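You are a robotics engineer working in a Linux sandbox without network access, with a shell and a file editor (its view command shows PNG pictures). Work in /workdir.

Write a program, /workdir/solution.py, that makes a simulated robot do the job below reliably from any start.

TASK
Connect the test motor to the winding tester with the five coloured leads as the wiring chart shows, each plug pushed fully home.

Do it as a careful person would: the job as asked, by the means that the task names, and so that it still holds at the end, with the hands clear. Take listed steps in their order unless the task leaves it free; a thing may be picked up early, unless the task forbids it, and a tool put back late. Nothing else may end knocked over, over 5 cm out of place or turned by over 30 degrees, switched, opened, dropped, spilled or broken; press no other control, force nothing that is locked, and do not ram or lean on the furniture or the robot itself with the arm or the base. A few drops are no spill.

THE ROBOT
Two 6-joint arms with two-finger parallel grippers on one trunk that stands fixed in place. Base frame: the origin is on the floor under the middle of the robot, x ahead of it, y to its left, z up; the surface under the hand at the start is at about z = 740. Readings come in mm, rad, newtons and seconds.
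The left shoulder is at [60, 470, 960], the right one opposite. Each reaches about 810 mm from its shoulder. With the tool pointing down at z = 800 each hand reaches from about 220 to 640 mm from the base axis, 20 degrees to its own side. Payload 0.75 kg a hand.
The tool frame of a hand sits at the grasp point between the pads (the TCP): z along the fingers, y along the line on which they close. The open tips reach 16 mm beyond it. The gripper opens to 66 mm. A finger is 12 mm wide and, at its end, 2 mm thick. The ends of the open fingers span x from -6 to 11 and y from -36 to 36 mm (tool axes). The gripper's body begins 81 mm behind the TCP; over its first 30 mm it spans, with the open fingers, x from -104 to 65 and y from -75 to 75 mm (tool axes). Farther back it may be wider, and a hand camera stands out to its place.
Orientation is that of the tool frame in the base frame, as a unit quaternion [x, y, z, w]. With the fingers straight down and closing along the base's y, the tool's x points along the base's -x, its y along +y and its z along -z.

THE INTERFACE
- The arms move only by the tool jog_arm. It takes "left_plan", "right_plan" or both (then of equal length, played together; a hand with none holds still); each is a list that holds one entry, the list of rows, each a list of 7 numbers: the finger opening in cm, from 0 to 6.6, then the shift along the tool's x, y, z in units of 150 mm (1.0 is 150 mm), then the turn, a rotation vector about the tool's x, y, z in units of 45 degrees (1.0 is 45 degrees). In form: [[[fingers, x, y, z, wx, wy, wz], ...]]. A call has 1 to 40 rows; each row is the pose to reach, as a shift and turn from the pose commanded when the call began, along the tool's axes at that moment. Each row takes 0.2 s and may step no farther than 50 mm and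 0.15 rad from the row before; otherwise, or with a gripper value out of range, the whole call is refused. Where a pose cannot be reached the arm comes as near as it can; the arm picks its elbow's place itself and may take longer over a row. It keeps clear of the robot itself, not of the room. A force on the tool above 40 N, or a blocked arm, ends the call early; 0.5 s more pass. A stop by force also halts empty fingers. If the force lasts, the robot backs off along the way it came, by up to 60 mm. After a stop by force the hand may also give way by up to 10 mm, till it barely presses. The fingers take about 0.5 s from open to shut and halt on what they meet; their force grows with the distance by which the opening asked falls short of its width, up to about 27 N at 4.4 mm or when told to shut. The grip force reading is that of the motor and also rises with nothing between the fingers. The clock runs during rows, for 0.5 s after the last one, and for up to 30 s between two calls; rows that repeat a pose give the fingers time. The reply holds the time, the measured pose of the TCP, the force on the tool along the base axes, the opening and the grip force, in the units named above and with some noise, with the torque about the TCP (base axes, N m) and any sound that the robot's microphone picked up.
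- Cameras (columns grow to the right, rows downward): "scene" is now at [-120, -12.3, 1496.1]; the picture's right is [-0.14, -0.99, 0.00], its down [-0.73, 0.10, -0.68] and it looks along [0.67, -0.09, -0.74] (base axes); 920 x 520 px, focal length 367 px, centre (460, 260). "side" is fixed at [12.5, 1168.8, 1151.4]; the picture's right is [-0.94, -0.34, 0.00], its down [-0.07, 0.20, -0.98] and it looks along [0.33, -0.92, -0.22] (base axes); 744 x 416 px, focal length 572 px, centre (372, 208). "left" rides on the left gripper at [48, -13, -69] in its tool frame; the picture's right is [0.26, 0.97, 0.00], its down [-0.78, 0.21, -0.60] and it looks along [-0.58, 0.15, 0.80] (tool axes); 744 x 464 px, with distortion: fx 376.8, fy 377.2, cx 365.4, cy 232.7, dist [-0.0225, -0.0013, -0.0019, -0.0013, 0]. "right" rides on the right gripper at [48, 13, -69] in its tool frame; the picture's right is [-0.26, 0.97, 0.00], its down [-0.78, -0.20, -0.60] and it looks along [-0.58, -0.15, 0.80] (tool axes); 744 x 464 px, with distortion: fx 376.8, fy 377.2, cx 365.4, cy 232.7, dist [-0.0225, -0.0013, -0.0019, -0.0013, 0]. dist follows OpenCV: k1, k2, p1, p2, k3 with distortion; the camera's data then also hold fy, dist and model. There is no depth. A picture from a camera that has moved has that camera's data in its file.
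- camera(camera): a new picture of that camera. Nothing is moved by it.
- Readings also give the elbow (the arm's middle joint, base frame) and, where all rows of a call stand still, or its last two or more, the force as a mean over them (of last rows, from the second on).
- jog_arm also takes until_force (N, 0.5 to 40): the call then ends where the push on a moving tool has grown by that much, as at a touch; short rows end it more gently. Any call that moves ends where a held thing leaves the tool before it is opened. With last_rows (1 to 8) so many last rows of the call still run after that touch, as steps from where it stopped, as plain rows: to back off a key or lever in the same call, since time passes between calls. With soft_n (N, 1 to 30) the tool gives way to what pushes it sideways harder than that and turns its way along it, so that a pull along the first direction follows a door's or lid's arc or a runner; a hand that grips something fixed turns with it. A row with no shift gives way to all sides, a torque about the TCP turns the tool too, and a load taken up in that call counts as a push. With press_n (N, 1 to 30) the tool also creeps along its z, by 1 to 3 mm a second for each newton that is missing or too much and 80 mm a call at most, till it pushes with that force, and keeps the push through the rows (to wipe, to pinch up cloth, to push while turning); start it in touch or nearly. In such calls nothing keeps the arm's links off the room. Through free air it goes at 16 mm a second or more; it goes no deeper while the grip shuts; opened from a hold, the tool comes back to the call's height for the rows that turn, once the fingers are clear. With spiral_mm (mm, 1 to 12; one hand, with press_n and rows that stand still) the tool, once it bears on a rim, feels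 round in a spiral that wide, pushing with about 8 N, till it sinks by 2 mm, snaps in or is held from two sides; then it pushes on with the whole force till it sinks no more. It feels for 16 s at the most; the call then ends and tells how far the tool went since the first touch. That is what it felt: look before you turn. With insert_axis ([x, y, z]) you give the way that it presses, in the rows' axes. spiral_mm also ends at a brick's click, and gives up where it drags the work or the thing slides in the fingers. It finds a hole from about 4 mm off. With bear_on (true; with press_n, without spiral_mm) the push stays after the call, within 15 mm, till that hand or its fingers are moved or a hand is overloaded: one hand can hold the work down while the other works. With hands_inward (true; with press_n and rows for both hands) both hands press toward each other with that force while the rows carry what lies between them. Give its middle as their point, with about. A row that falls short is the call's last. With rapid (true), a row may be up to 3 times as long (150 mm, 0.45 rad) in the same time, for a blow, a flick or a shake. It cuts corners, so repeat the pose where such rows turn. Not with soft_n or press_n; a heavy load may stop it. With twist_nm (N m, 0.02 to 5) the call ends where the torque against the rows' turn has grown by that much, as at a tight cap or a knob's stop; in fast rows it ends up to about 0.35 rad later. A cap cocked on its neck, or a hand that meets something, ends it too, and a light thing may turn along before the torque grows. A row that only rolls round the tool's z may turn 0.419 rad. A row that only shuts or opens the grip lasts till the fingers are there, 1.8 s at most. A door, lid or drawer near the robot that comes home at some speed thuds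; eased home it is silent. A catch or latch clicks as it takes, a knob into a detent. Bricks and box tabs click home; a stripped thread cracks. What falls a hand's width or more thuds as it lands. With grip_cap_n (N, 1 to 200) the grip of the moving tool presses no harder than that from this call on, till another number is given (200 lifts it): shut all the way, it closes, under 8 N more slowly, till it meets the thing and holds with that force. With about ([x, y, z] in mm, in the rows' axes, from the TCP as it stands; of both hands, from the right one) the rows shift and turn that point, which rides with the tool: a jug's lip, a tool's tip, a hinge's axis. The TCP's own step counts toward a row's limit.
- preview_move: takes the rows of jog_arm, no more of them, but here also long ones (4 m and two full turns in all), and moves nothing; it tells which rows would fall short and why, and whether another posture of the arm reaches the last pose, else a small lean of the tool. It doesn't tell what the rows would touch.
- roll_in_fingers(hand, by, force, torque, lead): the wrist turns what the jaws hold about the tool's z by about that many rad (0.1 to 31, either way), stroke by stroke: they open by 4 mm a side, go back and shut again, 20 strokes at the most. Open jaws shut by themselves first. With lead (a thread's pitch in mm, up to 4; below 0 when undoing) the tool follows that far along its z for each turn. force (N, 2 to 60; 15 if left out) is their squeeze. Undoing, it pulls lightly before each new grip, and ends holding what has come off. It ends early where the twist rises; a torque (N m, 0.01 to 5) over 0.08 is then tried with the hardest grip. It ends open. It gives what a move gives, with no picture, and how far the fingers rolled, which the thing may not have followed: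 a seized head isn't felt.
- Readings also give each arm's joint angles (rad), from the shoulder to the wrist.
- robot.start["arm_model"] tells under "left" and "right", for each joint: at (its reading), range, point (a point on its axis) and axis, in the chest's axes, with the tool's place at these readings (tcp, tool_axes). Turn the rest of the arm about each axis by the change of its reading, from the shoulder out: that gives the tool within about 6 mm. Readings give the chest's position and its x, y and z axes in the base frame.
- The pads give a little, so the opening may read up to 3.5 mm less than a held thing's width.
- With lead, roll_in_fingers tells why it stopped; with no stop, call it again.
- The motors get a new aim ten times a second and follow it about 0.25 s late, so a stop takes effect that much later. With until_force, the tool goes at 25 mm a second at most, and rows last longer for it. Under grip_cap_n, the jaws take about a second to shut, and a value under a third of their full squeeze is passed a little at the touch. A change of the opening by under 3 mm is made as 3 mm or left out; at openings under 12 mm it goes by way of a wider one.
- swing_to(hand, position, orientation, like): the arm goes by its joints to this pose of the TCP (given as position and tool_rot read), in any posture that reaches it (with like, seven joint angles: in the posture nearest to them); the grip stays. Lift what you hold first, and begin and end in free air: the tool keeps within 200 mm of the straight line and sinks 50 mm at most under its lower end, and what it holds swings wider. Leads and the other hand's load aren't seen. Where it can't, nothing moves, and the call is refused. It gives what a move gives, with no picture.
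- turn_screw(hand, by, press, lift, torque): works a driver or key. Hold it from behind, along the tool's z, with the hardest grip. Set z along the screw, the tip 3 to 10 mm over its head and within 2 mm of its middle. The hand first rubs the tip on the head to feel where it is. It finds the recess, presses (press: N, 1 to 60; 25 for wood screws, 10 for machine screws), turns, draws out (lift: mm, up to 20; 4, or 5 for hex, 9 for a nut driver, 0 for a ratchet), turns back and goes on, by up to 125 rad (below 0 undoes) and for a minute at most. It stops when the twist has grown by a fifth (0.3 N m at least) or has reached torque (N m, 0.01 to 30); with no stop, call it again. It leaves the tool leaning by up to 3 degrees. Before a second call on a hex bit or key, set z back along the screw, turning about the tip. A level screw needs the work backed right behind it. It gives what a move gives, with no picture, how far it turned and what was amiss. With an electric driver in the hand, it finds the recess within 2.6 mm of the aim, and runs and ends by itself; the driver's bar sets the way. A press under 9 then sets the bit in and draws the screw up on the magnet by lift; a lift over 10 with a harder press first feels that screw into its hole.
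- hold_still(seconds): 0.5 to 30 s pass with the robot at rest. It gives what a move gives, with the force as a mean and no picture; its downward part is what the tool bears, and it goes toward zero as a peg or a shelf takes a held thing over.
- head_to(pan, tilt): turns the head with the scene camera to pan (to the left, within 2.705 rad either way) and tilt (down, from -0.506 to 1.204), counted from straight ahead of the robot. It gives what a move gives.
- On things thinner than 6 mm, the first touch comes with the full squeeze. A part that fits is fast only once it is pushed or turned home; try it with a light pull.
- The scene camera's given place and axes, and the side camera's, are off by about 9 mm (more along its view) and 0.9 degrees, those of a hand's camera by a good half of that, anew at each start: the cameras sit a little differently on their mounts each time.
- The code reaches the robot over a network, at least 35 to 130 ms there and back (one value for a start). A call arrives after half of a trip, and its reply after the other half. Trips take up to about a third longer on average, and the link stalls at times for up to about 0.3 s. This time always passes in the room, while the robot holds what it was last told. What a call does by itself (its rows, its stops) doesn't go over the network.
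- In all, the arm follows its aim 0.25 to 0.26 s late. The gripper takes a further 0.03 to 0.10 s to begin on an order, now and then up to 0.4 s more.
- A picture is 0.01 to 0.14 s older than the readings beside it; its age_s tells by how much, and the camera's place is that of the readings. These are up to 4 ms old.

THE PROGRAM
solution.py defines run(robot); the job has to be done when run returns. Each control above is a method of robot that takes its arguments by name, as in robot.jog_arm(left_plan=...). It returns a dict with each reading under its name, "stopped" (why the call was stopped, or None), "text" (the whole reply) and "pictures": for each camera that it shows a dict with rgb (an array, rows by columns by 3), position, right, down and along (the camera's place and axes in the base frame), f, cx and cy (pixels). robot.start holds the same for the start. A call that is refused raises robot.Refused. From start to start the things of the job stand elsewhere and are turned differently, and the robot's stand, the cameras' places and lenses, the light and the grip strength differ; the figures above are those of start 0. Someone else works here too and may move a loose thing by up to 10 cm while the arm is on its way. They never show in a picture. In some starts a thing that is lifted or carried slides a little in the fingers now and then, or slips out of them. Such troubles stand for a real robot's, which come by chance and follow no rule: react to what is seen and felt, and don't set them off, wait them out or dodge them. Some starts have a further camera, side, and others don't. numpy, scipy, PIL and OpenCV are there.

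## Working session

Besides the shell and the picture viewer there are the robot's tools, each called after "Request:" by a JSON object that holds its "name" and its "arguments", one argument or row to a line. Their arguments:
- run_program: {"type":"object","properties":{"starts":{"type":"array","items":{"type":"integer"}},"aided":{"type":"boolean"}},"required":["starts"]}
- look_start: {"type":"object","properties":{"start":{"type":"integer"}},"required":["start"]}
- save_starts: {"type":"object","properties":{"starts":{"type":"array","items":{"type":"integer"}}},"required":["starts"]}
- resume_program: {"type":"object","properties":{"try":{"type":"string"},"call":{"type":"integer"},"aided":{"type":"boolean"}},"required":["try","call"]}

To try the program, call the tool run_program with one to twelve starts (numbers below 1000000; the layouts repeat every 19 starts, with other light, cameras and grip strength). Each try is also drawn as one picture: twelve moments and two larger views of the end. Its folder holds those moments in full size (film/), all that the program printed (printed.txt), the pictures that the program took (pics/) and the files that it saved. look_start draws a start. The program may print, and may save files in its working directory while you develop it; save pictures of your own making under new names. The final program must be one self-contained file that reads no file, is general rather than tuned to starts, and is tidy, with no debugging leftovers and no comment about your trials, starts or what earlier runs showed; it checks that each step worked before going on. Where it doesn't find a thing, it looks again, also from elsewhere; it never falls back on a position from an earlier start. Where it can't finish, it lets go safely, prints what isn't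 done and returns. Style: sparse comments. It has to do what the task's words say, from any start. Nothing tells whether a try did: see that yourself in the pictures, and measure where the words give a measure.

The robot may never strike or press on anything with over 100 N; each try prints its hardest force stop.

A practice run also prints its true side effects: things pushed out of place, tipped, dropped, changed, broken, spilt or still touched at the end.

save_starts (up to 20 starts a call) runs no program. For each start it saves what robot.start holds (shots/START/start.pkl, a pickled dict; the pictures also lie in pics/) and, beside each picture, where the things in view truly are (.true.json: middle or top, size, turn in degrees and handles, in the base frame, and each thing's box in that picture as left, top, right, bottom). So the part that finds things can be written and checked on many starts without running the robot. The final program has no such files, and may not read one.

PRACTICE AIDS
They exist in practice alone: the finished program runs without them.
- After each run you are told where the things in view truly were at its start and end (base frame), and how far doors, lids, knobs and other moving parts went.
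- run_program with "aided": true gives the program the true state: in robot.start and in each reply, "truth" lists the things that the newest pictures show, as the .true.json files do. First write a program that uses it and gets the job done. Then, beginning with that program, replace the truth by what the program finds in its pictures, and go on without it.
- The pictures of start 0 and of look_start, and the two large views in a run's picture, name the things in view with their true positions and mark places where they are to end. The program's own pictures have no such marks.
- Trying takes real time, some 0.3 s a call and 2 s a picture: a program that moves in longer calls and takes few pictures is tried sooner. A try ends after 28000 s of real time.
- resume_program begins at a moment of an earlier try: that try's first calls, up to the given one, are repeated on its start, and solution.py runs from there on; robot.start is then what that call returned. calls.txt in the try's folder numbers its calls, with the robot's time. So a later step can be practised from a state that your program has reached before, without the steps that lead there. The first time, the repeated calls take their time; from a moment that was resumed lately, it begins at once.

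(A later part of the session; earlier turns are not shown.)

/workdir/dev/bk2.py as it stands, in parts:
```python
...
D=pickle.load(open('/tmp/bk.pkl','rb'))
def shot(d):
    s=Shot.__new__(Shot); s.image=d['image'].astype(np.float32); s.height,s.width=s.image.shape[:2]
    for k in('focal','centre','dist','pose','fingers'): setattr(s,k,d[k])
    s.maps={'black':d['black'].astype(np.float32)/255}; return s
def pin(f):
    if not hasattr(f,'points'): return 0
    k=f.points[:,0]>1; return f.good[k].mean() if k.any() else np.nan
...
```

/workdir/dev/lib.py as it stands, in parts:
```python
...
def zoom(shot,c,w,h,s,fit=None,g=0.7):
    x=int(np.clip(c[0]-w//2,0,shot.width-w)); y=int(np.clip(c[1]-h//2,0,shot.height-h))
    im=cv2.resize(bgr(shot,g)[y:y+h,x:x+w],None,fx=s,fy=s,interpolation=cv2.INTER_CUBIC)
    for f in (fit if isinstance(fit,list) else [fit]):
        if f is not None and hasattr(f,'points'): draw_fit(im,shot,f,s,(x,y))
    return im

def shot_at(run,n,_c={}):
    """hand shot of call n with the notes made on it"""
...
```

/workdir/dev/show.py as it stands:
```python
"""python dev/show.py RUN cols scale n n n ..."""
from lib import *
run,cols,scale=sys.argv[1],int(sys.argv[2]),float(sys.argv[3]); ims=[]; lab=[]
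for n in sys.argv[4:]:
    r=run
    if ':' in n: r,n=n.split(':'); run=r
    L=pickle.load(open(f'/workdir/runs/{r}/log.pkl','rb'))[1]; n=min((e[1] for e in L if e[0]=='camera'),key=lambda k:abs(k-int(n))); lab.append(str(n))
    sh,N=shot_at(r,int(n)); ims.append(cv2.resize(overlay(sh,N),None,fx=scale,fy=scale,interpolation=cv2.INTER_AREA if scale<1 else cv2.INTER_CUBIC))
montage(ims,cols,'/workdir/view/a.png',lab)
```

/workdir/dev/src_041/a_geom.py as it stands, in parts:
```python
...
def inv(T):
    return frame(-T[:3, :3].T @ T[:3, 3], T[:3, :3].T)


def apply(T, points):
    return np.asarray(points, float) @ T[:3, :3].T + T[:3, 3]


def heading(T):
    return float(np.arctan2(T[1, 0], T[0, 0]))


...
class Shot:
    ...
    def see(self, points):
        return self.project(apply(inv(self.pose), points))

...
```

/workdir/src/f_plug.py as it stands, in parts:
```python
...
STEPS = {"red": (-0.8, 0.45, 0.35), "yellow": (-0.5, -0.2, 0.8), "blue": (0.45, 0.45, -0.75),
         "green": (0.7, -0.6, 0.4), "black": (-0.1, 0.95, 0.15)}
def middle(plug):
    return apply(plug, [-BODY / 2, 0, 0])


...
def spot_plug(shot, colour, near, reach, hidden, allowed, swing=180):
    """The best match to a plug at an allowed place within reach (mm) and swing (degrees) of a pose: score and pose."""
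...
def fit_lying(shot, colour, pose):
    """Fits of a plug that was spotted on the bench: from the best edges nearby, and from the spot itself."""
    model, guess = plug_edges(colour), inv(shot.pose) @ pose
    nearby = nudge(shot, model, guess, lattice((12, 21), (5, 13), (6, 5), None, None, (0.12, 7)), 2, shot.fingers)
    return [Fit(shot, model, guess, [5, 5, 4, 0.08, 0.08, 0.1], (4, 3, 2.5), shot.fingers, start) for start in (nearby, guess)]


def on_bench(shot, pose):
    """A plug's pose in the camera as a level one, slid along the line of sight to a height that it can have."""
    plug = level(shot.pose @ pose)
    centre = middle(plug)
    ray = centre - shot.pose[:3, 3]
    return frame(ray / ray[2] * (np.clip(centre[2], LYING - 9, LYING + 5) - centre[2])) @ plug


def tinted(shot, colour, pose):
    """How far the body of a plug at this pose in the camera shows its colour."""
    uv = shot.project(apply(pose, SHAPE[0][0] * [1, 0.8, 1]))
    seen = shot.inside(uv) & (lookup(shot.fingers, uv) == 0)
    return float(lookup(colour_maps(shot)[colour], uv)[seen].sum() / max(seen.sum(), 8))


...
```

View /workdir/view/a.png

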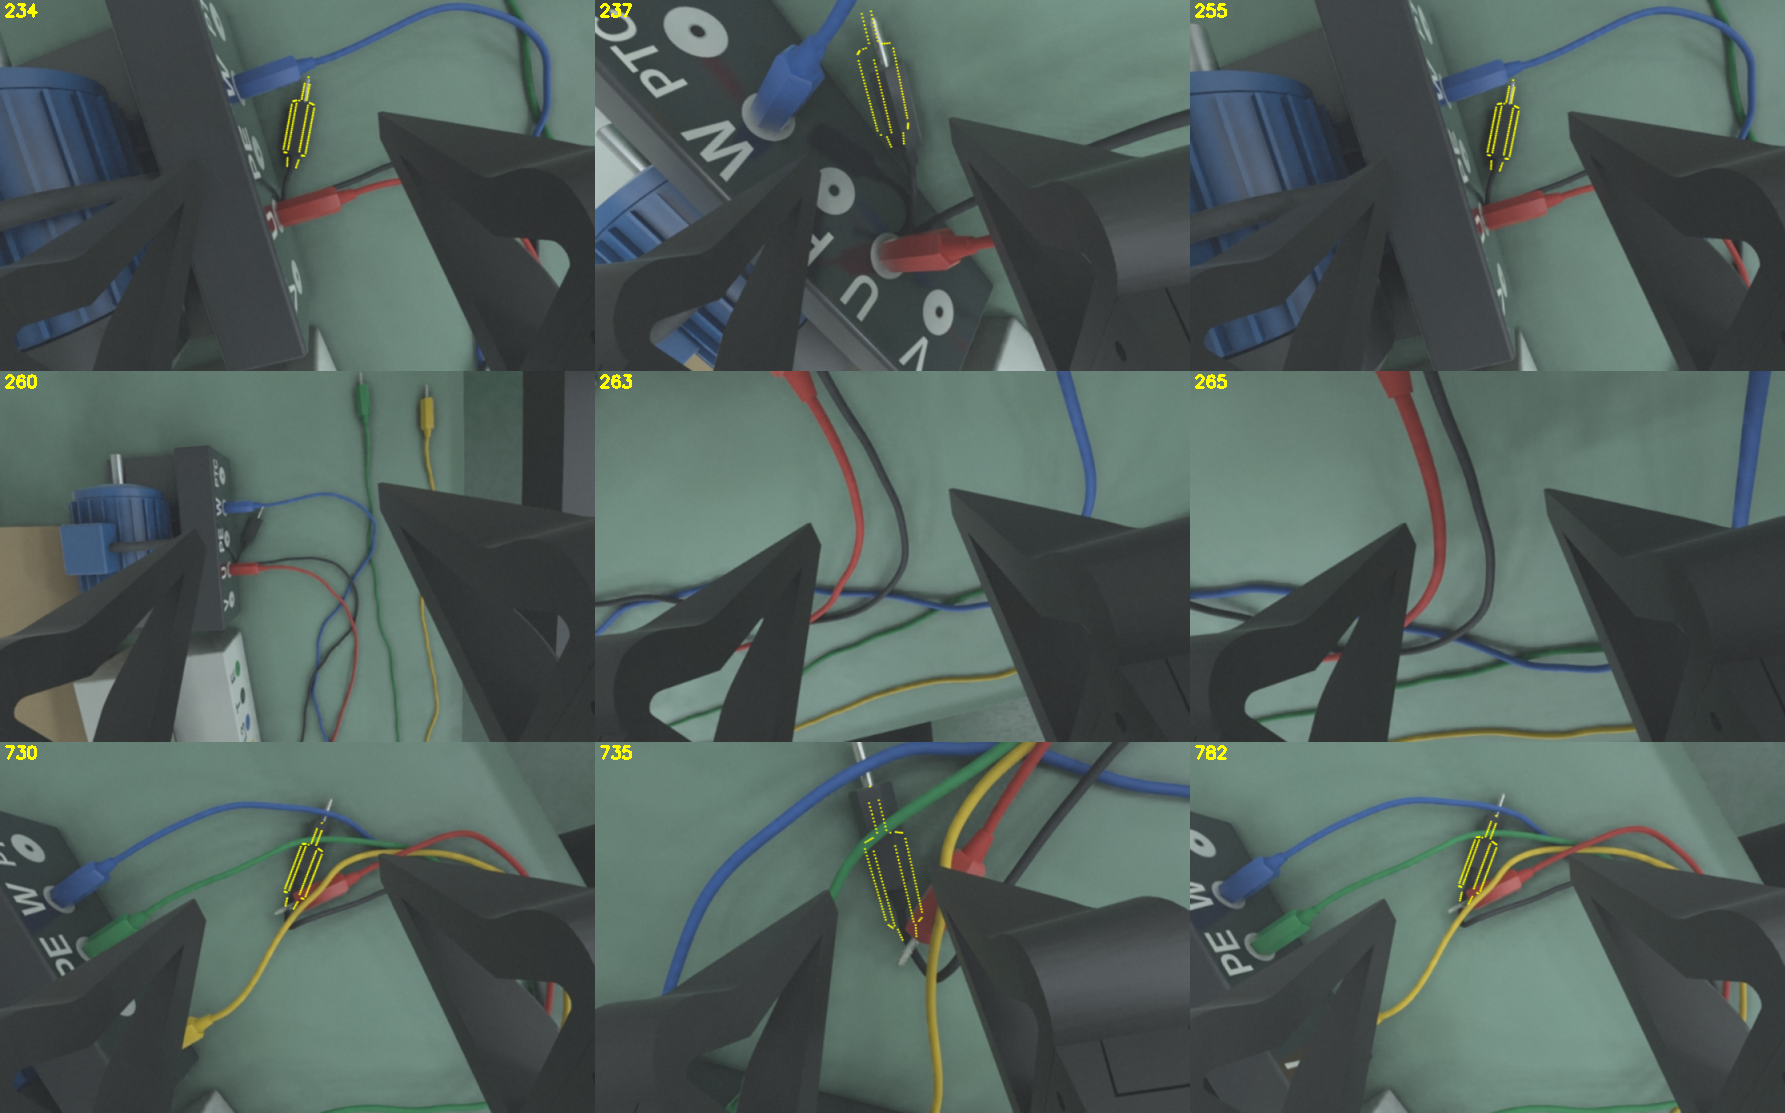

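```bash
cd /workdir; cat src/h_plan.py; grep -l "pop" runs/*/notes.txt | wc -l; grep -c " tow " runs/03[2-9]*/notes.txt runs/042*/notes.txt | grep -v ":0"; grep "pop" runs/03[2-9]*/notes.txt runs/042*/notes.txt
```

```text
LEAN = np.radians(32)
TRUNK = (np.eye(4), (-200, -700, 600), (178, 700, 835))
SEED = np.array([0.6, 0.3, 1.3, -0.5, 1.0, -1.8])


def up(height):
    return frame([0, 0, height])


def hull(opening):
    """Points on the outside of a hand, in tool axes: fingers, rail, camera and the block behind."""
    points = []
    for back in np.linspace(0, 97, 15):
        for x in np.linspace(-4.8 - 0.35 * back, min(5 + 0.33 * back, 28), 2 + int(back / 12)):
            points += [(x, side * (opening / 2 + 1.8 + 0.43 * back), 16 - back) for side in (1, -1)]
    for xs, half, zs in (((-40, 28), 75, (-81, -111)), ((30, 65), 35, (-69, -111)), ((-104, -40), 24, (-84, -135))):
        points += [(x, y, z) for x in np.linspace(*xs, 6) for y in np.linspace(-half, half, 1 + half // 6) for z in zs]
    return np.array(points)


def clearance(points, solids):
    gaps = [np.inf]
    for pose, low, high in solids:
        local = apply(inv(pose), points)
        gaps.append(np.linalg.norm(np.maximum(np.maximum(low - local, local - high), 0), axis=1).min())
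    return min(gaps)


def posture(kin, pose):
    """Joints that reach a pose well inside their ranges with the wrist bent the usual way, or None."""
    for spin in (0, 2.0, 4.0):
        q, miss = kin.solve(pose, SEED + [0, 0, 0, 0, 0, spin], 40)
        room = np.minimum(q - kin.limits[:, 0], kin.limits[:, 1] - q)
        if miss < 0.5 and room.min() > 0.06 and q[4] > 0.2 and abs(q[3]) < 2.2:
            return q
    return None


class Grasp:
    """A way to take a lying plug: the tool's pose in the plug's frame, and the opening."""

    def __init__(self, opening=30.0, offset=0.0, lean=LEAN, roll=0.0, yaw=0.0, lift=0.0, back=0.0):
        axes = attitude(yaw, lean, roll)
        lowest = min(axes[2] @ [x, y, 16] for x in (-4.8, 5) for y in (opening / 2 + 1, -opening / 2 - 1))
        depth = (LYING - TABLE - lift + lowest) / axes[2, 2]
        self.pose = frame(PINCH + [-back, offset, 0] - axes[:, 2] * depth, axes)
        self.opening = opening
        self.points = apply(self.pose, hull(opening))
        self.way = unit(axes @ (axes[2] * [1, 0, 1]))

    def at(self, plug, height=0.0):
        """The tool's pose that far above a plug, which stays between the fingers."""
        return plug @ frame(height * self.way) @ self.pose


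FIRM, NIP = Grasp(), Grasp(18.0, lean=np.radians(8))


class Ground:
    """What lies around a plug, in the plug's frame, from one picture."""

    def __init__(self, shot, colour, plug):
        maps = colour_maps(shot)
        self.others = {name: layer for name, layer in maps.items() if name != colour}
        for name, shadow in (("other", 7), ("black", 13)):
            if name != colour:
                own = cv2.dilate(maps[colour], cv2.getStructuringElement(cv2.MORPH_ELLIPSE, (shadow, shadow))) > 0.3
                self.others[name] = (maps[name] * ~own).astype(np.float32)
        self.busy = cv2.blur(np.maximum.reduce([*self.others.values(), (shot.fingers > 0).astype(np.float32)]), (3, 3))
        del self.others["other"]
        self.shot, self.plug, self.own = shot, plug, maps[colour]

    def sample(self, points, layer=None):
        uv = self.shot.see(apply(self.plug, np.asarray(points) - [0, 0, 3]))
        return np.where(self.shot.inside(uv), lookup(self.busy if layer is None else layer, uv), layer is None)

    def room(self):
        """Free width from the plug's axis to its left and right, where the fingers go."""
        widths = np.arange(9.5, 22)
        taken = [self.sample([patch(np.arange(-25, -7, 2), [side * w]) for w in widths]) for side in (1, -1)]
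        return [np.append(widths[(t > 0.6).sum(1) >= 2], 22.0)[0] for t in taken]

    def crowded(self):
        """Whether a cable lies where the fingers go, or runs lengthwise under the plug."""
        ends = [patch(np.arange(start, start + 19, 1.5), np.arange(-12, 13, 1.5)) for start in (-8, -47)]
        under = any(all((self.sample(end, layer) > 0.6).sum() > 7 for end in ends) for layer in self.others.values())
        return under or min(self.room()) < 13

    def covered(self):
        """Whether something lies across the plug's body."""
        return self.sample([patch((x,), (-4, -2, 0, 2, 4)) for x in np.arange(-31, -4)], self.own).mean(1).min() < 0.4

    def straddle(self):
        """Opening and sideways offset that keep the fingers off the neighbours."""
        left, right = np.clip(np.array(self.room()) - 4.5, 10.5, 15)
        return left + right, (left - right) / 2

    def neighbour(self):
        """The colour that crowds the plug most."""
        points = patch(np.arange(-44, 8, 2), np.arange(-14, 15, 2))
        return max(self.others, key=lambda name: self.sample(points, self.others[name]).sum())

    def cover(self):
        """The colour of a lead that lies across this plug or its cable, or None."""
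        labels = cv2.connectedComponents(np.uint8(self.own > 0.25))[1]
        start = self.shot.see(apply(self.plug, [-4, 0, 3]))
        u, v = np.clip(start, 0, [self.shot.width - 1, self.shot.height - 1]).astype(int)
        if not labels[v, u]:
            return None
        pixels = np.argwhere(labels == labels[v, u])[:, ::-1]
        end = pixels[np.linalg.norm(pixels - start, axis=1).argmax()] + lattice((4, 9), (4, 9))[:, :2]
        seen = {name: lookup(layer, end).mean() for name, layer in self.others.items()}
        return max(seen, key=seen.get) if max(seen.values()) > 0.12 else None

    def places(self, sign):
        """Poses nearby where the plug might be laid, the most promising first."""
        moves = lattice((80, 17), (120, 37))[:, :3]
        needs = np.vstack([patch(np.arange(-44, 16, 6), (-7, -3.5, 0, 3.5, 7)), patch(np.arange(-28, -3, 4), np.arange(-18, 19, 3))])
        options = []
        for yaw in sign * np.radians(np.arange(10, 111, 10)):
            swing = wrap(yaw - heading(self.plug))
            pivot = frame([-BODY / 2, 0, 0]) @ turn([0, 0, swing]) @ frame([BODY / 2, 0, 0])
            clutter = self.sample(moves[:, None] + apply(pivot, needs)) @ np.where(np.abs(needs[:, 1]) < 13, 1, 0.4)
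            cost = 12 * clutter + np.linalg.norm(moves, axis=1) + np.maximum(moves[:, 0], 0) + 70 * abs(swing)
            options += zip(cost, (self.plug @ frame(move) @ pivot for move in moves))
        return [pose for _, pose in sorted(options, key=lambda option: option[0]) if pose[0, 3] > 280]

    def stretches(self, reach):
        """Bare, straight stretches of the plug's own cable, the nearest first, each as the pose of a plug to be pinched there."""
        spots = lattice((reach, reach + 1), (reach, reach + 1))[:, :3] + PINCH
        spots = spots[self.sample(spots, self.own) > 0.6]
        if len(spots) == 0:
            return []
        line, flanks = patch(np.arange(-10, 11, 2.5), (-0.8, 0.8)), patch(np.arange(-8, 9, 4), (-12, -9, -6, 6, 9, 12))
        yaws, faults = np.radians(np.arange(-90, 90, 6)), []
        for yaw in yaws:
            along, beside = (spots[:, None] + apply(turn([0, 0, yaw]), points) for points in (line, flanks))
            faults.append(1 - self.sample(along, self.own).mean(1) + 2 * (self.sample(beside) + self.sample(beside, self.own)).mean(1))
        fault, yaw = np.min(faults, 0), yaws[np.argmin(faults, 0)]
        order = np.argsort(np.linalg.norm(spots - PINCH, axis=1) + 60 * fault)
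        return [self.plug @ yawed(spots[k], yaw[k]) @ frame(-PINCH) for k in order if fault[k] < 0.45]
2
runs/032_start53/notes.txt:9
runs/034_start65/notes.txt:16
runs/034_start67/notes.txt:80
runs/035_start91/notes.txt:13
runs/036_start91/notes.txt:3
runs/037_start129/notes.txt:21
runs/042_start149/notes.txt:9
runs/042_start150/notes.txt:3
runs/037_start129/notes.txt:521    !! pop None
runs/042_start149/notes.txt:276    !! pop None
```

```bash
cd /workdir; cat src/c_arm.py; sed -n '515,530p' runs/037_start129/notes.txt | cut -c1-120; grep -n "trouble\|job" runs/042_start150/notes.txt | grep -B2 -A2 "out of reach"; grep -B14 -A12 "out of reach" runs/042_start150/notes.txt | cut -c1-140
```

```text
# Per joint: lag from friction and from weight (rad), and stiffness (N mm/rad).
DEAD_BAND = np.array([5.8, 12.8, 8.0, 2.0, 2.0, 2.0]) / 1000
SAG = np.array([0, -17.0, -9.0, 0, 0, 0]) / 1000
STIFFNESS = np.array([75.0, 270.0, 270.0, 60.0, 110.0, 30.0]) * 1000


def attitude(yaw, pitch, roll=0.0):
    """Tool axes with the camera ahead: fingers down, leaning forward by pitch, rolled about the heading."""
    return Rotation.from_euler("ZXY", [yaw, roll, -pitch]).as_matrix() @ np.diag([1.0, -1, -1])


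class Arm:
    """Moves one arm to poses as it reads them, making up for its soft, sticky joints."""

    def __init__(self, robot, side):
        self.robot, self.side = robot, side
        self.sign = 1 if side == "left" else -1
        axes = Rotation.from_matrix(np.array(robot.start["chest axes"]).T).as_matrix()
        self.kin = Kinematics(robot.start["arm_model"][side], frame(robot.start["chest position"], axes))
        self.read(robot.start)
        self.opening = min(self.gap, 66.0)
        self.aim = self.q.copy()
        self.band = np.array([SAG - DEAD_BAND, SAG + DEAD_BAND])

    @property
    def sag(self):
        return self.band.mean(0)

    def read(self, reply):
        def get(name):
            return np.array(reply[f"{self.side}_{name}"], float)

        joints = get("joint angles")[JOINTS]
        T, J = self.kin.jacobian(joints)
        spin = Rotation.from_quat(get("tool_rot")) * Rotation.from_matrix(T[:3, :3].T)
        weight = 1 / np.repeat([0.12, 0.001], 3)
        miss = np.r_[get("position") - T[:3, 3], spin.as_rotvec()] * weight
        A = np.vstack([J * weight[:, None], np.eye(6) / 0.0008])
        self.q = joints + np.linalg.lstsq(A, np.r_[miss, np.zeros(6)], rcond=None)[0]
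        self.pose = self.kin.pose(self.q)
        self.force = get("mean force" if f"{self.side}_mean force" in reply else "wrist_force")
        self.strain = -J.T @ np.r_[self.force, 1000 * get("wrist_torque")] / STIFFNESS
        self.gap = float(get("finger_gap"))
        self.reply = reply

    def send(self, aims, **options):
        """Play joint aims as rows; False if the call was stopped."""
        back = inv(self.kin.pose(self.aim))
        rows = []
        for q in aims:
            x = untwist(back @ self.kin.pose(q))
            rows.append([self.opening / 10, *(x[:3] / 150).tolist(), *(x[3:] / (np.pi / 4)).tolist()])
        self.read(self.robot.jog_arm(**{f"{self.side}_plan": [rows]}, **options))
        short = "out of reach" in self.reply["text"] and np.abs(aims[-1] - self.q - self.sag - self.strain)[:3].max() > 0.03
        done = self.reply["stopped"] is None and not short
        self.aim = np.array(aims[-1] if done else self.q + self.sag + self.strain * [1, 1, 1, 0, 0, 0])
        return done

    def steps(self, start, end, pace):
        """Joint aims from start to end, close enough together to be rows."""
        poses = [self.kin.pose(q) for q in np.linspace(start, end, 7)]
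        moves = np.array([untwist(inv(a) @ b) for a, b in zip(poses, poses[1:])])
        size = max(np.linalg.norm(moves[:, :3], axis=1).max() / pace, np.linalg.norm(moves[:, 3:], axis=1).max() / 0.13)
        return list(np.linspace(start, end, int(6 * size) + 2)[1:])

    def lead(self, q, travel):
        """The aim under which the joints come to rest at q after sliding that way."""
        return q + np.clip(np.where(np.abs(travel) > 0.0009, np.sign(travel), self.aim - q), *self.band)

    def learn(self, moved):
        """Update the lags at which each joint slides backward and forward."""
        lag = self.aim - self.q
        slid = np.array([moved < -0.003, moved > 0.003])
        change = np.where(slid, 0.5 * (lag - self.band), 0)
        change += np.array([np.minimum(lag + 0.002 - self.band[0], 0), np.maximum(lag - 0.002 - self.band[1], 0)]) * np.where(slid, 0.3, 1)
        self.band += (change + change[::-1] * (np.abs(moved) > 0.08)) * [1, 1, 1, 0.2, 0.2, 0.2]
        half = np.clip((self.band[1] - self.band[0]) / 2, 0.6 * DEAD_BAND, [1.7, 1.7, 1.7, 1, 1, 1] * DEAD_BAND)
        self.band = np.clip(self.sag, SAG - 0.03, SAG + 0.03) + np.array([-half, half])

    def swing(self, pose):
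        """Go to a pose in free air, named outright, so that the aim is known for certain."""
        q, like = posture(self.kin, pose), np.zeros(7)
        like[JOINTS] = q
        self.read(self.robot.swing_to(hand=self.side, position=pose[:3, 3].tolist(), like=like.tolist(),
                                      orientation=Rotation.from_matrix(pose[:3, :3]).as_quat().tolist()))
        self.aim = q if self.reply["stopped"] is None else self.q + self.sag
        self.band = np.array([SAG - DEAD_BAND, SAG + DEAD_BAND])

    def follow(self, waypoints, pace=40.0, free=True):
        """Go by these joint positions; free tells that nothing is touched at the end."""
        before = ([self.q] + list(waypoints))[-2]
        corners = [self.aim] + [q + self.sag for q in waypoints[:-1]]
        corners.append(self.lead(waypoints[-1], waypoints[-1] - before))
        aims = [q for a, b in zip(corners, corners[1:]) for q in self.steps(a, b, pace)]
        for k in range(0, len(aims), 20):
            if not self.send(aims[k:k + 20]):
                return False
        if free:
            self.learn(self.q - before)
        return True

    def move(self, *poses, **options):
        waypoints = [self.q]
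        for T in poses:
            q, miss = self.kin.solve(T, waypoints[-1])
            if miss > 10:
                return False
            waypoints.append(q)
        return self.follow(waypoints[1:], **options)

    def grip(self, opening):
        self.opening = opening
        return self.send([self.aim] * 3)
585 r down [-5.5 -5.2  1.2] F [-4. -4.  9.]
586 r down [-5.5 -4.9  0.6] F [-4. -3. 11.]
589 r down [0. 0.] F [ 1.  2. -3.]
590 r down [0.2 0. ] F [ 2.  3. -2.]
591 r down [0.4 0. ] F [ 3.  4. -2.]
592 r down [0.6 0. ] F [ 2.  3. -2.]
593 r down [0.8 0. ] F [ 2.  4. -1.]
594 r down [1. 0.] F [ 2.  4. -2.]
598 r survey black score 0.00 None
600 r survey black score 0.42 plug [ 568. -455.  745.] 0
602 r survey black score 0.52 plug [ 597. -446.  745.] 6
604 r survey black score 0.43 plug [ 494. -218.  745.] 120
606 r survey black score 0.78 plug [ 510. -258.  745.] -54
608 r sight black score 0.69 plug [ 510. -258.  745.] -54 0.53/78
608 r ground [22. 22.] False False
610 r tow black plug [415. -91. 750.] -39
492:513 r job blue W set()
534:558 r job black PTC set()
535:558 r trouble a place is out of reach
536:562 r job black PTC set()
609:665 r job green PE set()
546 r aim 0.74/109 [ 4.6 -0.  -1.6] W
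547 r press force 3.00 lag 14.68 F [-1.  0.  0.]
548 r feel blue 0.83/73 [ 1.5  0.2 -2.5] [-14.  -2.  -0.] gap 14.0
548 r aim 0.80/134 [12.1  0.  -1.7] W
549 r press force 5.00 lag 19.81 F [-9. -3.  6.]
550 r feel blue 0.81/72 [ 1.4  0.2 -2.3] [-14.  -2.  -0.] gap 14.0
550 r aim 0.79/133 [13.8  0.2 -1.6] W
551    !! snap None
551 r press force 7.00 lag 21.09 F [-7. -1.  3.]
552 r feel blue 0.64/57 [ 1.3  0.4 -2.3] [-15.  -2.  -0.] gap 14.0
552 r aim 0.75/116 [18.1  0.2 -1.4] W
557 r view 0.66/216 panel [ 511. -190.  776.] 3
557 r check blue 0.62/76 out 0.23 tint 1.00
558 r job black PTC set()
558 r trouble a place is out of reach
562 r job black PTC set()
564 r tow black plug [ 452. -226.  747.] -42
567 r tow black plug [ 468. -234.  747.] -54
569 r tow black plug [ 469. -232.  747.] -54
571 r down [-6.3  0.5  9.2] F [-4.  2.  5.]
572 r down [-6.7  1.   6.2] F [-6.  3.  6.]
573 r down [-6.5  1.5  4.1] F [-4.  4.  6.]
574 r down [-6.7  2.2  2.2] F [-3.  3.  8.]
576 r down [0. 0.] F [ 10.  11. -16.]
580 r survey black score 0.51 plug [ 446. -363.  745.] -84
582 r survey black score 0.45 plug [ 334. -109.  745.] 120
584 r survey black score 0.44 plug [ 330. -117.  745.] 120
```

```bash
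cd /workdir; grep -n "black" runs/042_start150/notes.txt | grep -v "feel\|check" | cut -c1-140 | head -40; sed -n '545,560p' runs/042_start150/notes.txt | cut -c1-140
```

```text
10:18 l survey black score 0.88 plug [455. 266. 745.] 114
15:20 l survey black score 0.90 plug [452. 268. 745.] 114
20:23 r survey black score 0.85 plug [ 444. -403.  745.] -84
25:25 r survey black score 0.88 plug [ 453. -407.  745.] -84
27:26 l job black T set()
28:28 l sight black score 0.83 plug [452. 268. 745.] 114 0.72/106
30:29 l job black T set()
31:31 l sight black score 0.81 plug [454. 259. 749.] 111 0.63/93
34:34 l sight black score 0.99 plug [454. 259. 749.] 111 0.71/87
35:36 l sight black score 0.98 plug [457. 258. 746.] 111 0.84/102
44:53 l sight black score 0.92 plug [462. 253. 746.] 62 0.68/92
92:96 r job black PTC set()
93:98 r sight black score 0.84 plug [ 453. -407.  745.] -84 0.20/29
94:100 r survey black score 0.44 plug [ 504. -295.  745.] -72
95:102 r survey black score 0.50 plug [ 504. -293.  745.] -84
96:104 r survey black score 0.38 plug [ 418. -190.  745.] 120
97:106 r survey black score 0.43 plug [ 432. -185.  745.] 120
98:108 r survey black score 0.88 plug [526.  92. 745.] 6
99:110 r sight black score 0.87 plug [526.  92. 745.] 6 0.52/77
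534:558 r job black PTC set()
536:562 r job black PTC set()
537:564 r tow black plug [ 452. -226.  747.] -42
538:567 r tow black plug [ 468. -234.  747.] -54
539:569 r tow black plug [ 469. -232.  747.] -54
545:580 r survey black score 0.51 plug [ 446. -363.  745.] -84
546:582 r survey black score 0.45 plug [ 334. -109.  745.] 120
547:584 r survey black score 0.44 plug [ 330. -117.  745.] 120
548:586 r survey black score 0.50 plug [334. -63. 745.] -90
549:588 r survey black score 0.44 plug [342. -46. 745.] 90
550:590 r survey black score 0.67 plug [ 490. -215.  745.] 96
551:592 r sight black score 0.44 plug [ 490. -215.  745.] 96 None
552:594 r survey black score 0.52 plug [ 446. -363.  745.] -84
553:596 r survey black score 0.46 plug [ 455. -362.  745.] -84
554:598 r survey black score 0.41 plug [ 330. -117.  745.] 120
555:600 r survey black score 0.49 plug [339. -31. 745.] -84
556:602 r survey black score 0.51 plug [ 342. -124.  745.] -90
557:604 r survey black score 0.60 plug [ 452. -356.  745.] -84
558:606 r sight black score 0.88 plug [ 452. -356.  745.] -84 0.45/66
559:608 r sight black score 0.85 plug [ 467. -387.  750.] -85 0.57/84
562:611 r sight black score 0.92 plug [ 465. -388.  748.] -85 0.66/98
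580 r survey black score 0.51 plug [ 446. -363.  745.] -84
582 r survey black score 0.45 plug [ 334. -109.  745.] 120
584 r survey black score 0.44 plug [ 330. -117.  745.] 120
586 r survey black score 0.50 plug [334. -63. 745.] -90
588 r survey black score 0.44 plug [342. -46. 745.] 90
590 r survey black score 0.67 plug [ 490. -215.  745.] 96
592 r sight black score 0.44 plug [ 490. -215.  745.] 96 None
594 r survey black score 0.52 plug [ 446. -363.  745.] -84
596 r survey black score 0.46 plug [ 455. -362.  745.] -84
598 r survey black score 0.41 plug [ 330. -117.  745.] 120
600 r survey black score 0.49 plug [339. -31. 745.] -84
602 r survey black score 0.51 plug [ 342. -124.  745.] -90
604 r survey black score 0.60 plug [ 452. -356.  745.] -84
606 r sight black score 0.88 plug [ 452. -356.  745.] -84 0.45/66
608 r sight black score 0.85 plug [ 467. -387.  750.] -85 0.57/84
608 r ground [22. 22.] False False
```

```bash
cd /workdir/dev; python show.py 042_start150 3 0.8 98 100 108 110 604 606; python - <<'E'
from lib import *
sh,N=shot_at('042_start150',98)
v=N['sight']; print(v['plug'][:3,3])
sc,p=spot_plug(sh,'black',v['plug'],130,sh.fingers,lambda c,g:1)
print(sc,p[:3,3],np.degrees(heading(p)))
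F=fit_lying(sh,'black',p)
for f in F: print(f.share,f.count,tinted(sh,'black',f.pose))
c=sh.see(middle(p))
a=cv2.imread('/workdir/view/a.png')
z=np.hstack([zoom(sh,c,148,110,4,f) for f in [None]+F])
z=cv2.copyMakeBorder(z,0,0,0,max(0,a.shape[1]-z.shape[1]),0)[:,:a.shape[1]]
cv2.imwrite('/workdir/view/a.png',np.vstack([a,z]))
E
```

```text
[ 453.38 -406.9   744.9 ]
0.8365538084933568 [ 456.5 -399.   744.9] -89.99999999999999
0.19727891156462585 29 0.8949028423854283
0.17006802721088435 25 1.0
```

View /workdir/view/a.png

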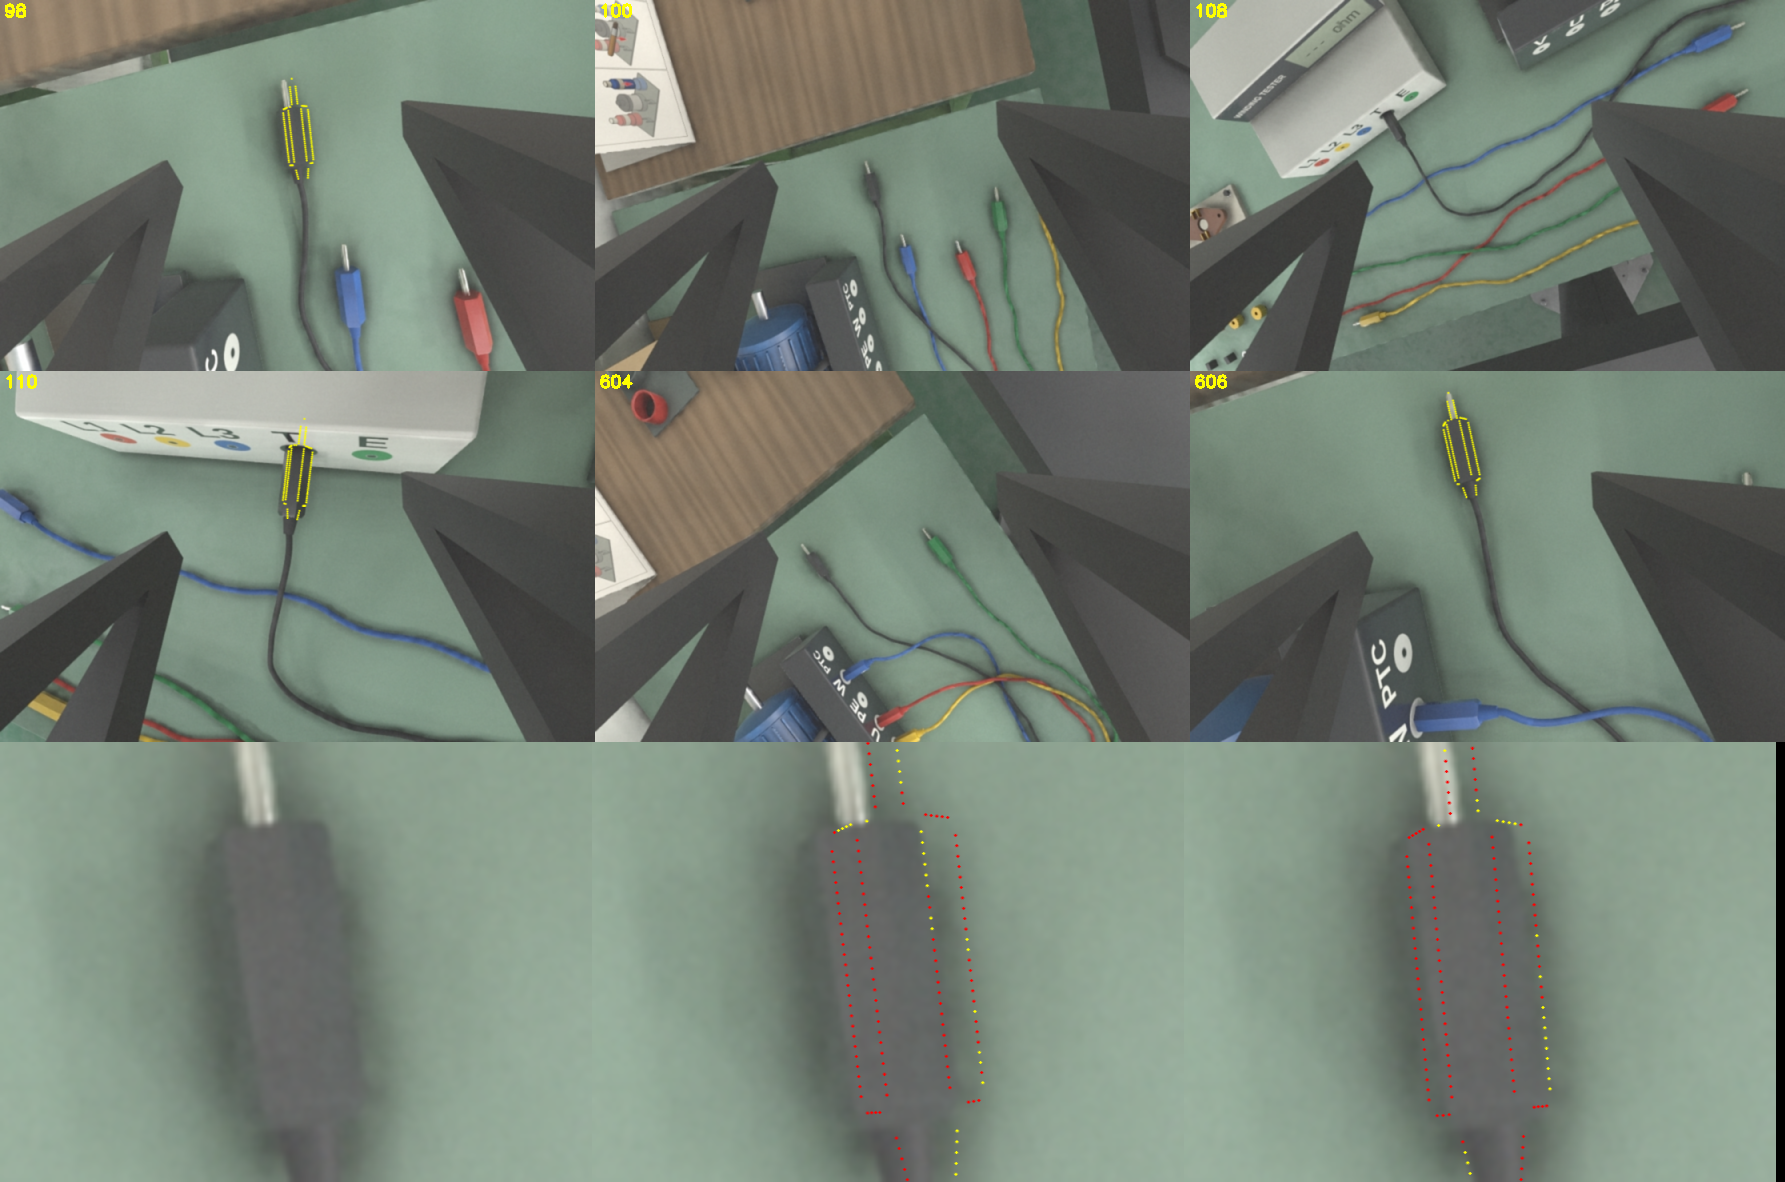

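```bash
cd /workdir; cat src/d_edges.py; cat dev/bk0.py dev/bk1.py | head -50; ls -la /tmp/bk.pkl
```

```text
def outline(corners, spacing):
    """Points and tangents along straight edges, given as pairs of ends."""
    points, tangents = [], []
    for a, b in np.asarray(corners, float):
        count = max(1, int(round(np.linalg.norm(b - a) / spacing)))
        points.append(a + np.outer((np.arange(count) + 0.5) / count, b - a))
        tangents.append(np.tile(unit(b - a), (count, 1)))
    return np.vstack(points), np.vstack(tangents)


def find_edges(shot, uv, normal, reach, want):
    """Offset (px) and strength of the best edge along each normal.

    want is the expected step in log colour along the normal; a zero row accepts any step."""
    steps = np.arange(-reach - 1.5, reach + 1.6, 0.5)
    along = normal[:, None, None, ::-1] * [1, -1] * np.array([-1.5, 0, 1.5])[:, None]
    profile = lookup(shot.image, uv[:, None, None] + steps[:, None, None] * normal[:, None, None] + along).mean(2)
    slope = profile[:, 4:] - profile[:, :-4]
    slope /= np.percentile(profile, 50, axis=1, keepdims=True) * 0.5 + np.percentile(profile, 90, axis=1, keepdims=True) * 0.5 + 8
    signed = np.einsum("nsc,nc->ns", slope, unit(want))
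    strength = np.where(want.any(1)[:, None], signed, np.linalg.norm(slope, axis=2))
    left, middle, right = strength[:, :-2], strength[:, 1:-1], strength[:, 2:]
    steps = steps[3:-3]
    merit = np.where((middle >= left) & (middle > right), middle, 0) * np.exp(-0.5 * (steps / reach) ** 2)
    pick = np.arange(len(uv)), merit.argmax(1)
    bend = np.maximum(2 * middle - left - right, 1e-6)[pick]
    offset = steps[pick[1]] + np.clip(0.25 * (right - left)[pick] / bend, -0.25, 0.25)
    return offset, np.where(merit[pick] > 0, middle[pick], 0)


def edge_normals(shot, pose, points, tangents):
    uv = shot.project(apply(pose, points))
    return uv, unit(shot.project(apply(pose, points + 0.1 * tangents)) - uv)[:, ::-1] * [1, -1]


def lattice(*axes):
    """All combinations of the given shifts and turns; each axis is (half width, count) or None."""
    lines = [np.linspace(-a[0], a[0], a[1]) if a else [0.0] for a in axes + (None,) * (6 - len(axes))]
    return np.stack(np.meshgrid(*lines), -1).reshape(-1, 6)


def match(shot, model, pose, offsets, across, hidden=None):
    """The pose, of those at these offsets, where the model's outline lies best on the picture, and its score."""
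    points, tangents, want, weight = model(inv(pose)[:3, 3])
    pick = np.flatnonzero(want.any(1))
    pick = pick[::1 + len(pick) // 130]
    points, want, weight = points[pick], unit(want[pick]), weight[pick] / weight[pick].sum()
    normal = edge_normals(shot, pose, points, tangents[pick])[1] * across
    scores = []
    for part in np.array_split(offsets, 1 + len(offsets) // 1000):
        uv = shot.project(apply(pose, points + part[:, None, :3] + np.cross(part[:, None, 3:], points)))
        outer, inner = lookup(shot.image, uv + normal), lookup(shot.image, uv - normal)
        step = np.clip((((outer - inner) / (0.5 * (outer + inner) + 8)) * want).sum(2), -0.2, 0.5)
        shown = shot.inside(uv) & (lookup(shot.fingers if hidden is None else hidden, uv) == 0)
        scores.append(np.where(shown, step, 0.1) @ weight)
    scores = np.concatenate(scores)
    return pose @ twist(offsets[scores.argmax()]), float(scores.max())


def nudge(*args):
    return match(*args)[0]


class Fit:
    """A model's pose in a camera, drawn to the edges in a picture from a guess with known spread.

    model(eye) gives the points, tangents, expected colour steps and weights of the edges seen from eye."""

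    def __init__(self, shot, model, guess, spread, reaches, hidden=None, start=None):
        trust = np.diag(np.asarray(spread, float) ** -2)
        self.pose = guess if start is None else start
        self.share, self.count = 0.0, 0
        for reach in reaches:
            points, tangents, want, weight = model(inv(self.pose)[:3, 3])
            uv, normal = edge_normals(shot, self.pose, points, tangents)
            keep = shot.inside(uv, reach + 3)
            if hidden is not None:
                keep &= lookup(hidden, uv) == 0
            if keep.sum() < 8:
                return
            points, want, weight, uv, normal = points[keep], want[keep], weight[keep], uv[keep], normal[keep]
            offset, strength = find_edges(shot, uv, normal, reach, want)
            target = uv + offset[:, None] * normal
            weight = weight * np.clip((strength - 0.03) / 0.2, 0, 1)
            for width in np.geomspace(0.6 * reach, max(0.6, 0.2 * reach), 4):
                seen = apply(self.pose, points)
                miss = ((target - shot.project(seen)) * normal).sum(1)
                pull = normal * shot.focal / seen[:, 2:]
                pull = np.c_[pull, -(pull * seen[:, :2]).sum(1) / seen[:, 2]] @ self.pose[:3, :3]
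                J = np.c_[pull, np.cross(points, pull)]
                w = weight / (1 + (miss / width) ** 2) ** 2 / (1.5 * width) ** 2
                step = np.linalg.solve(J.T @ (w[:, None] * J) + trust, J.T @ (w * miss) - trust @ untwist(inv(guess) @ self.pose))
                self.pose = self.pose @ twist(step)
            good = (np.abs(miss) < 1.2) & (strength > 0.08)
            self.points, self.good = points, good  #dev
            self.share, self.count = float(good.mean()), int(good.sum())
from off import *
import copy
items=[]
def keep(tag,sh,colour,pose,close,plug):
    colour_maps(sh)
    s=copy.copy(sh); s.image=None; s.maps=None
    items.append(dict(tag=tag,colour=colour,pose=pose,close=close,plug=plug))
for run in runs_of('032','034','035','037','038'):
    st,L=pickle.load(open(f'/workdir/runs/{run}/log.pkl','rb'))
    for e in L:
        if e[0]=='note' and e[2]=='sight':
            v=e[3]; items.append(dict(run=run,n=e[1],colour=v['colour'],plug=v['plug'],score=v['score'],share=v['fit']['share'] if v['fit'] else 0,close=v['pose'][2,3]<835,z=v['pose'][2,3]))
pickle.dump(items,open('sights.pkl','wb'))
for c in TINTS:
    r=[i for i in items if i['colour']==c]
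    print(c,len(r),[np.percentile([i['share'] for i in r if i['close']==k],[1,3,10,25,50]).round(2).tolist() for k in (0,1)],[sum(i['close']==k for i in r) for k in (0,1)])
from off import *
import random
I=[i for i in pickle.load(open('sights.pkl','rb')) if i['colour']=='black' and i['score']>0.6]
random.seed(1); S=[i for i in I if i['share']<0.58 or random.random()<0.18]
print(len(I),len(S))
out=[]
def add(tag,sh,p,close,old):
    if p is None: return
    c=sh.see(middle(p)); m=colour_maps(sh)['black']
    out.append(dict(tag=tag,p=p,close=close,old=old,focal=sh.focal,centre=sh.centre,dist=sh.dist,pose=sh.pose,image=sh.image.astype(np.float16),fingers=sh.fingers,black=np.uint8(255*m)))
for i in S:
    sh,N=shot_at(i['run'],i['n']); s,p=spot_plug(sh,'black',i['plug'],30 if i['close'] else 130,sh.fingers,24 if i['close'] else 180)
    if abs(s-i['score'])<0.02: add('%s:%d'%(i['run'],i['n']),sh,p,i['close'],i['share'])
for run,true,L in (('041_start168',yawed([430,190,LYING],1.4),((748,66),(780,66),(784,66),(787,50),(803,50),(805,36),(824,66),(902,66))),
                   ('041_start163',yawed([345,165,LYING],1.5),((887,66),(890,66),(893,50),(908,66),(966,66),(969,66)))):
    for n,gap in L:
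        sh=oshot(run,n,gap); add('%s:%d'%(run,n),sh,spot_plug(sh,'black',true,70,sh.fingers)[1],gap<60,0.3)
pickle.dump(out,open('/tmp/bk.pkl','wb')); print(len(out))
-rw-r--r-- 1 agent agent 690604059 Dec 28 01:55 /tmp/bk.pkl
```

```bash
cd /workdir/dev; cat > bk5.py <<'E'
from bk2 import *
base=STEPS['black']
extra=[]
for run,n in (('042_start150',98),('042_start150',606),('042_start150',608),('042_start149',237),('042_start149',298)):
    sh,N=shot_at(run,n); v=N['sight']; p=spot_plug(sh,'black',v['plug'],60,sh.fingers,lambda c,g:1)[1]
    extra.append((sh,v['plug'] if p is None else p))
V=[base,(-0.6,0.75,-0.3),(-0.8,0.3,-0.5),(-0.83,0,-0.55)]
res={}
def cases():
    for d in D[::2]+D[-14:]: yield shot(d),d['p']
    yield from extra
for sh,p in cases():
    F=[]
    for w in V:
        STEPS['black']=w; F.append(fit_lying(sh,'black',p))
        for f in F[-1]: f.t=tinted(sh,'black',f.pose); f.side=abs(apply(inv(p),middle(on_bench(sh,f.pose)))[1]); f.pin=pin(f)
    for name,idx in (('0',[0]),('1',[1]),('2',[2]),('3',[3]),('01',[0,1]),('02',[0,2]),('03',[0,3])):
        f=max((f for k in idx for f in F[k]),key=lambda f:f.count*f.t); res.setdefault(name,[]).append((f.share,f.pin,f.t,f.side))
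for k,R in res.items():
    R=np.array(R); print(k,'share',np.percentile(R[:,0],[0,1,5,10,25,50]).round(2).tolist(),'pin<.4: %d'%(R[:,1]<0.4).sum(),'tint<.8: %d'%(R[:,2]<.8).sum(),'side>2.5: %d'%(R[:,3]>2.5).sum(),'last',R[-19:,0].round(2).tolist(), R[-5:,1].round(1).tolist())
E
time python bk5.py
```

```text
0 share [0.27, 0.29, 0.42, 0.45, 0.54, 0.64] pin<.4: 23 tint<.8: 4 side>2.5: 3 last [0.69, 0.71, 0.68, 0.65, 0.62, 0.7, 0.63, 0.62, 0.5, 0.52, 0.29, 0.44, 0.54, 0.44, 0.5, 0.45, 0.57, 0.67, 0.35] [1.0, 1.0, 1.0, 0.4, 0.0]
1 share [0.06, 0.07, 0.09, 0.11, 0.18, 0.28] pin<.4: 24 tint<.8: 9 side>2.5: 8 last [0.35, 0.41, 0.4, 0.35, 0.39, 0.21, 0.36, 0.39, 0.33, 0.16, 0.12, 0.12, 0.18, 0.3, 0.3, 0.23, 0.31, 0.27, 0.26] [1.0, 1.0, 1.0, 0.4, 0.2]
2 share [0.07, 0.07, 0.08, 0.12, 0.18, 0.3] pin<.4: 28 tint<.8: 28 side>2.5: 26 last [0.44, 0.48, 0.5, 0.45, 0.58, 0.34, 0.53, 0.54, 0.31, 0.2, 0.07, 0.14, 0.24, 0.29, 0.34, 0.31, 0.31, 0.53, 0.27] [1.0, 1.0, 1.0, 0.4, 0.2]
3 share [0.07, 0.08, 0.09, 0.13, 0.2, 0.3] pin<.4: 29 tint<.8: 30 side>2.5: 29 last [0.46, 0.51, 0.53, 0.51, 0.6, 0.29, 0.54, 0.54, 0.32, 0.2, 0.08, 0.16, 0.28, 0.3, 0.37, 0.36, 0.31, 0.54, 0.28] [1.0, 1.0, 1.0, 0.4, 0.2]
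01 share [0.27, 0.29, 0.42, 0.45, 0.54, 0.64] pin<.4: 23 tint<.8: 4 side>2.5: 3 last [0.69, 0.71, 0.68, 0.65, 0.62, 0.7, 0.63, 0.62, 0.5, 0.52, 0.29, 0.44, 0.54, 0.44, 0.5, 0.45, 0.57, 0.67, 0.35] [1.0, 1.0, 1.0, 0.4, 0.0]
02 share [0.27, 0.29, 0.42, 0.45, 0.54, 0.64] pin<.4: 23 tint<.8: 4 side>2.5: 3 last [0.69, 0.71, 0.68, 0.65, 0.62, 0.7, 0.63, 0.62, 0.5, 0.52, 0.29, 0.44, 0.54, 0.44, 0.5, 0.45, 0.57, 0.67, 0.35] [1.0, 1.0, 1.0, 0.4, 0.0]
03 share [0.27, 0.29, 0.42, 0.45, 0.54, 0.64] pin<.4: 23 tint<.8: 4 side>2.5: 3 last [0.69, 0.71, 0.68, 0.65, 0.62, 0.7, 0.63, 0.62, 0.5, 0.52, 0.29, 0.44, 0.54, 0.44, 0.5, 0.45, 0.57, 0.67, 0.35] [1.0, 1.0, 1.0, 0.4, 0.0]
real	1m6.018s
user	1m5.067s
sys	0m0.885s
```

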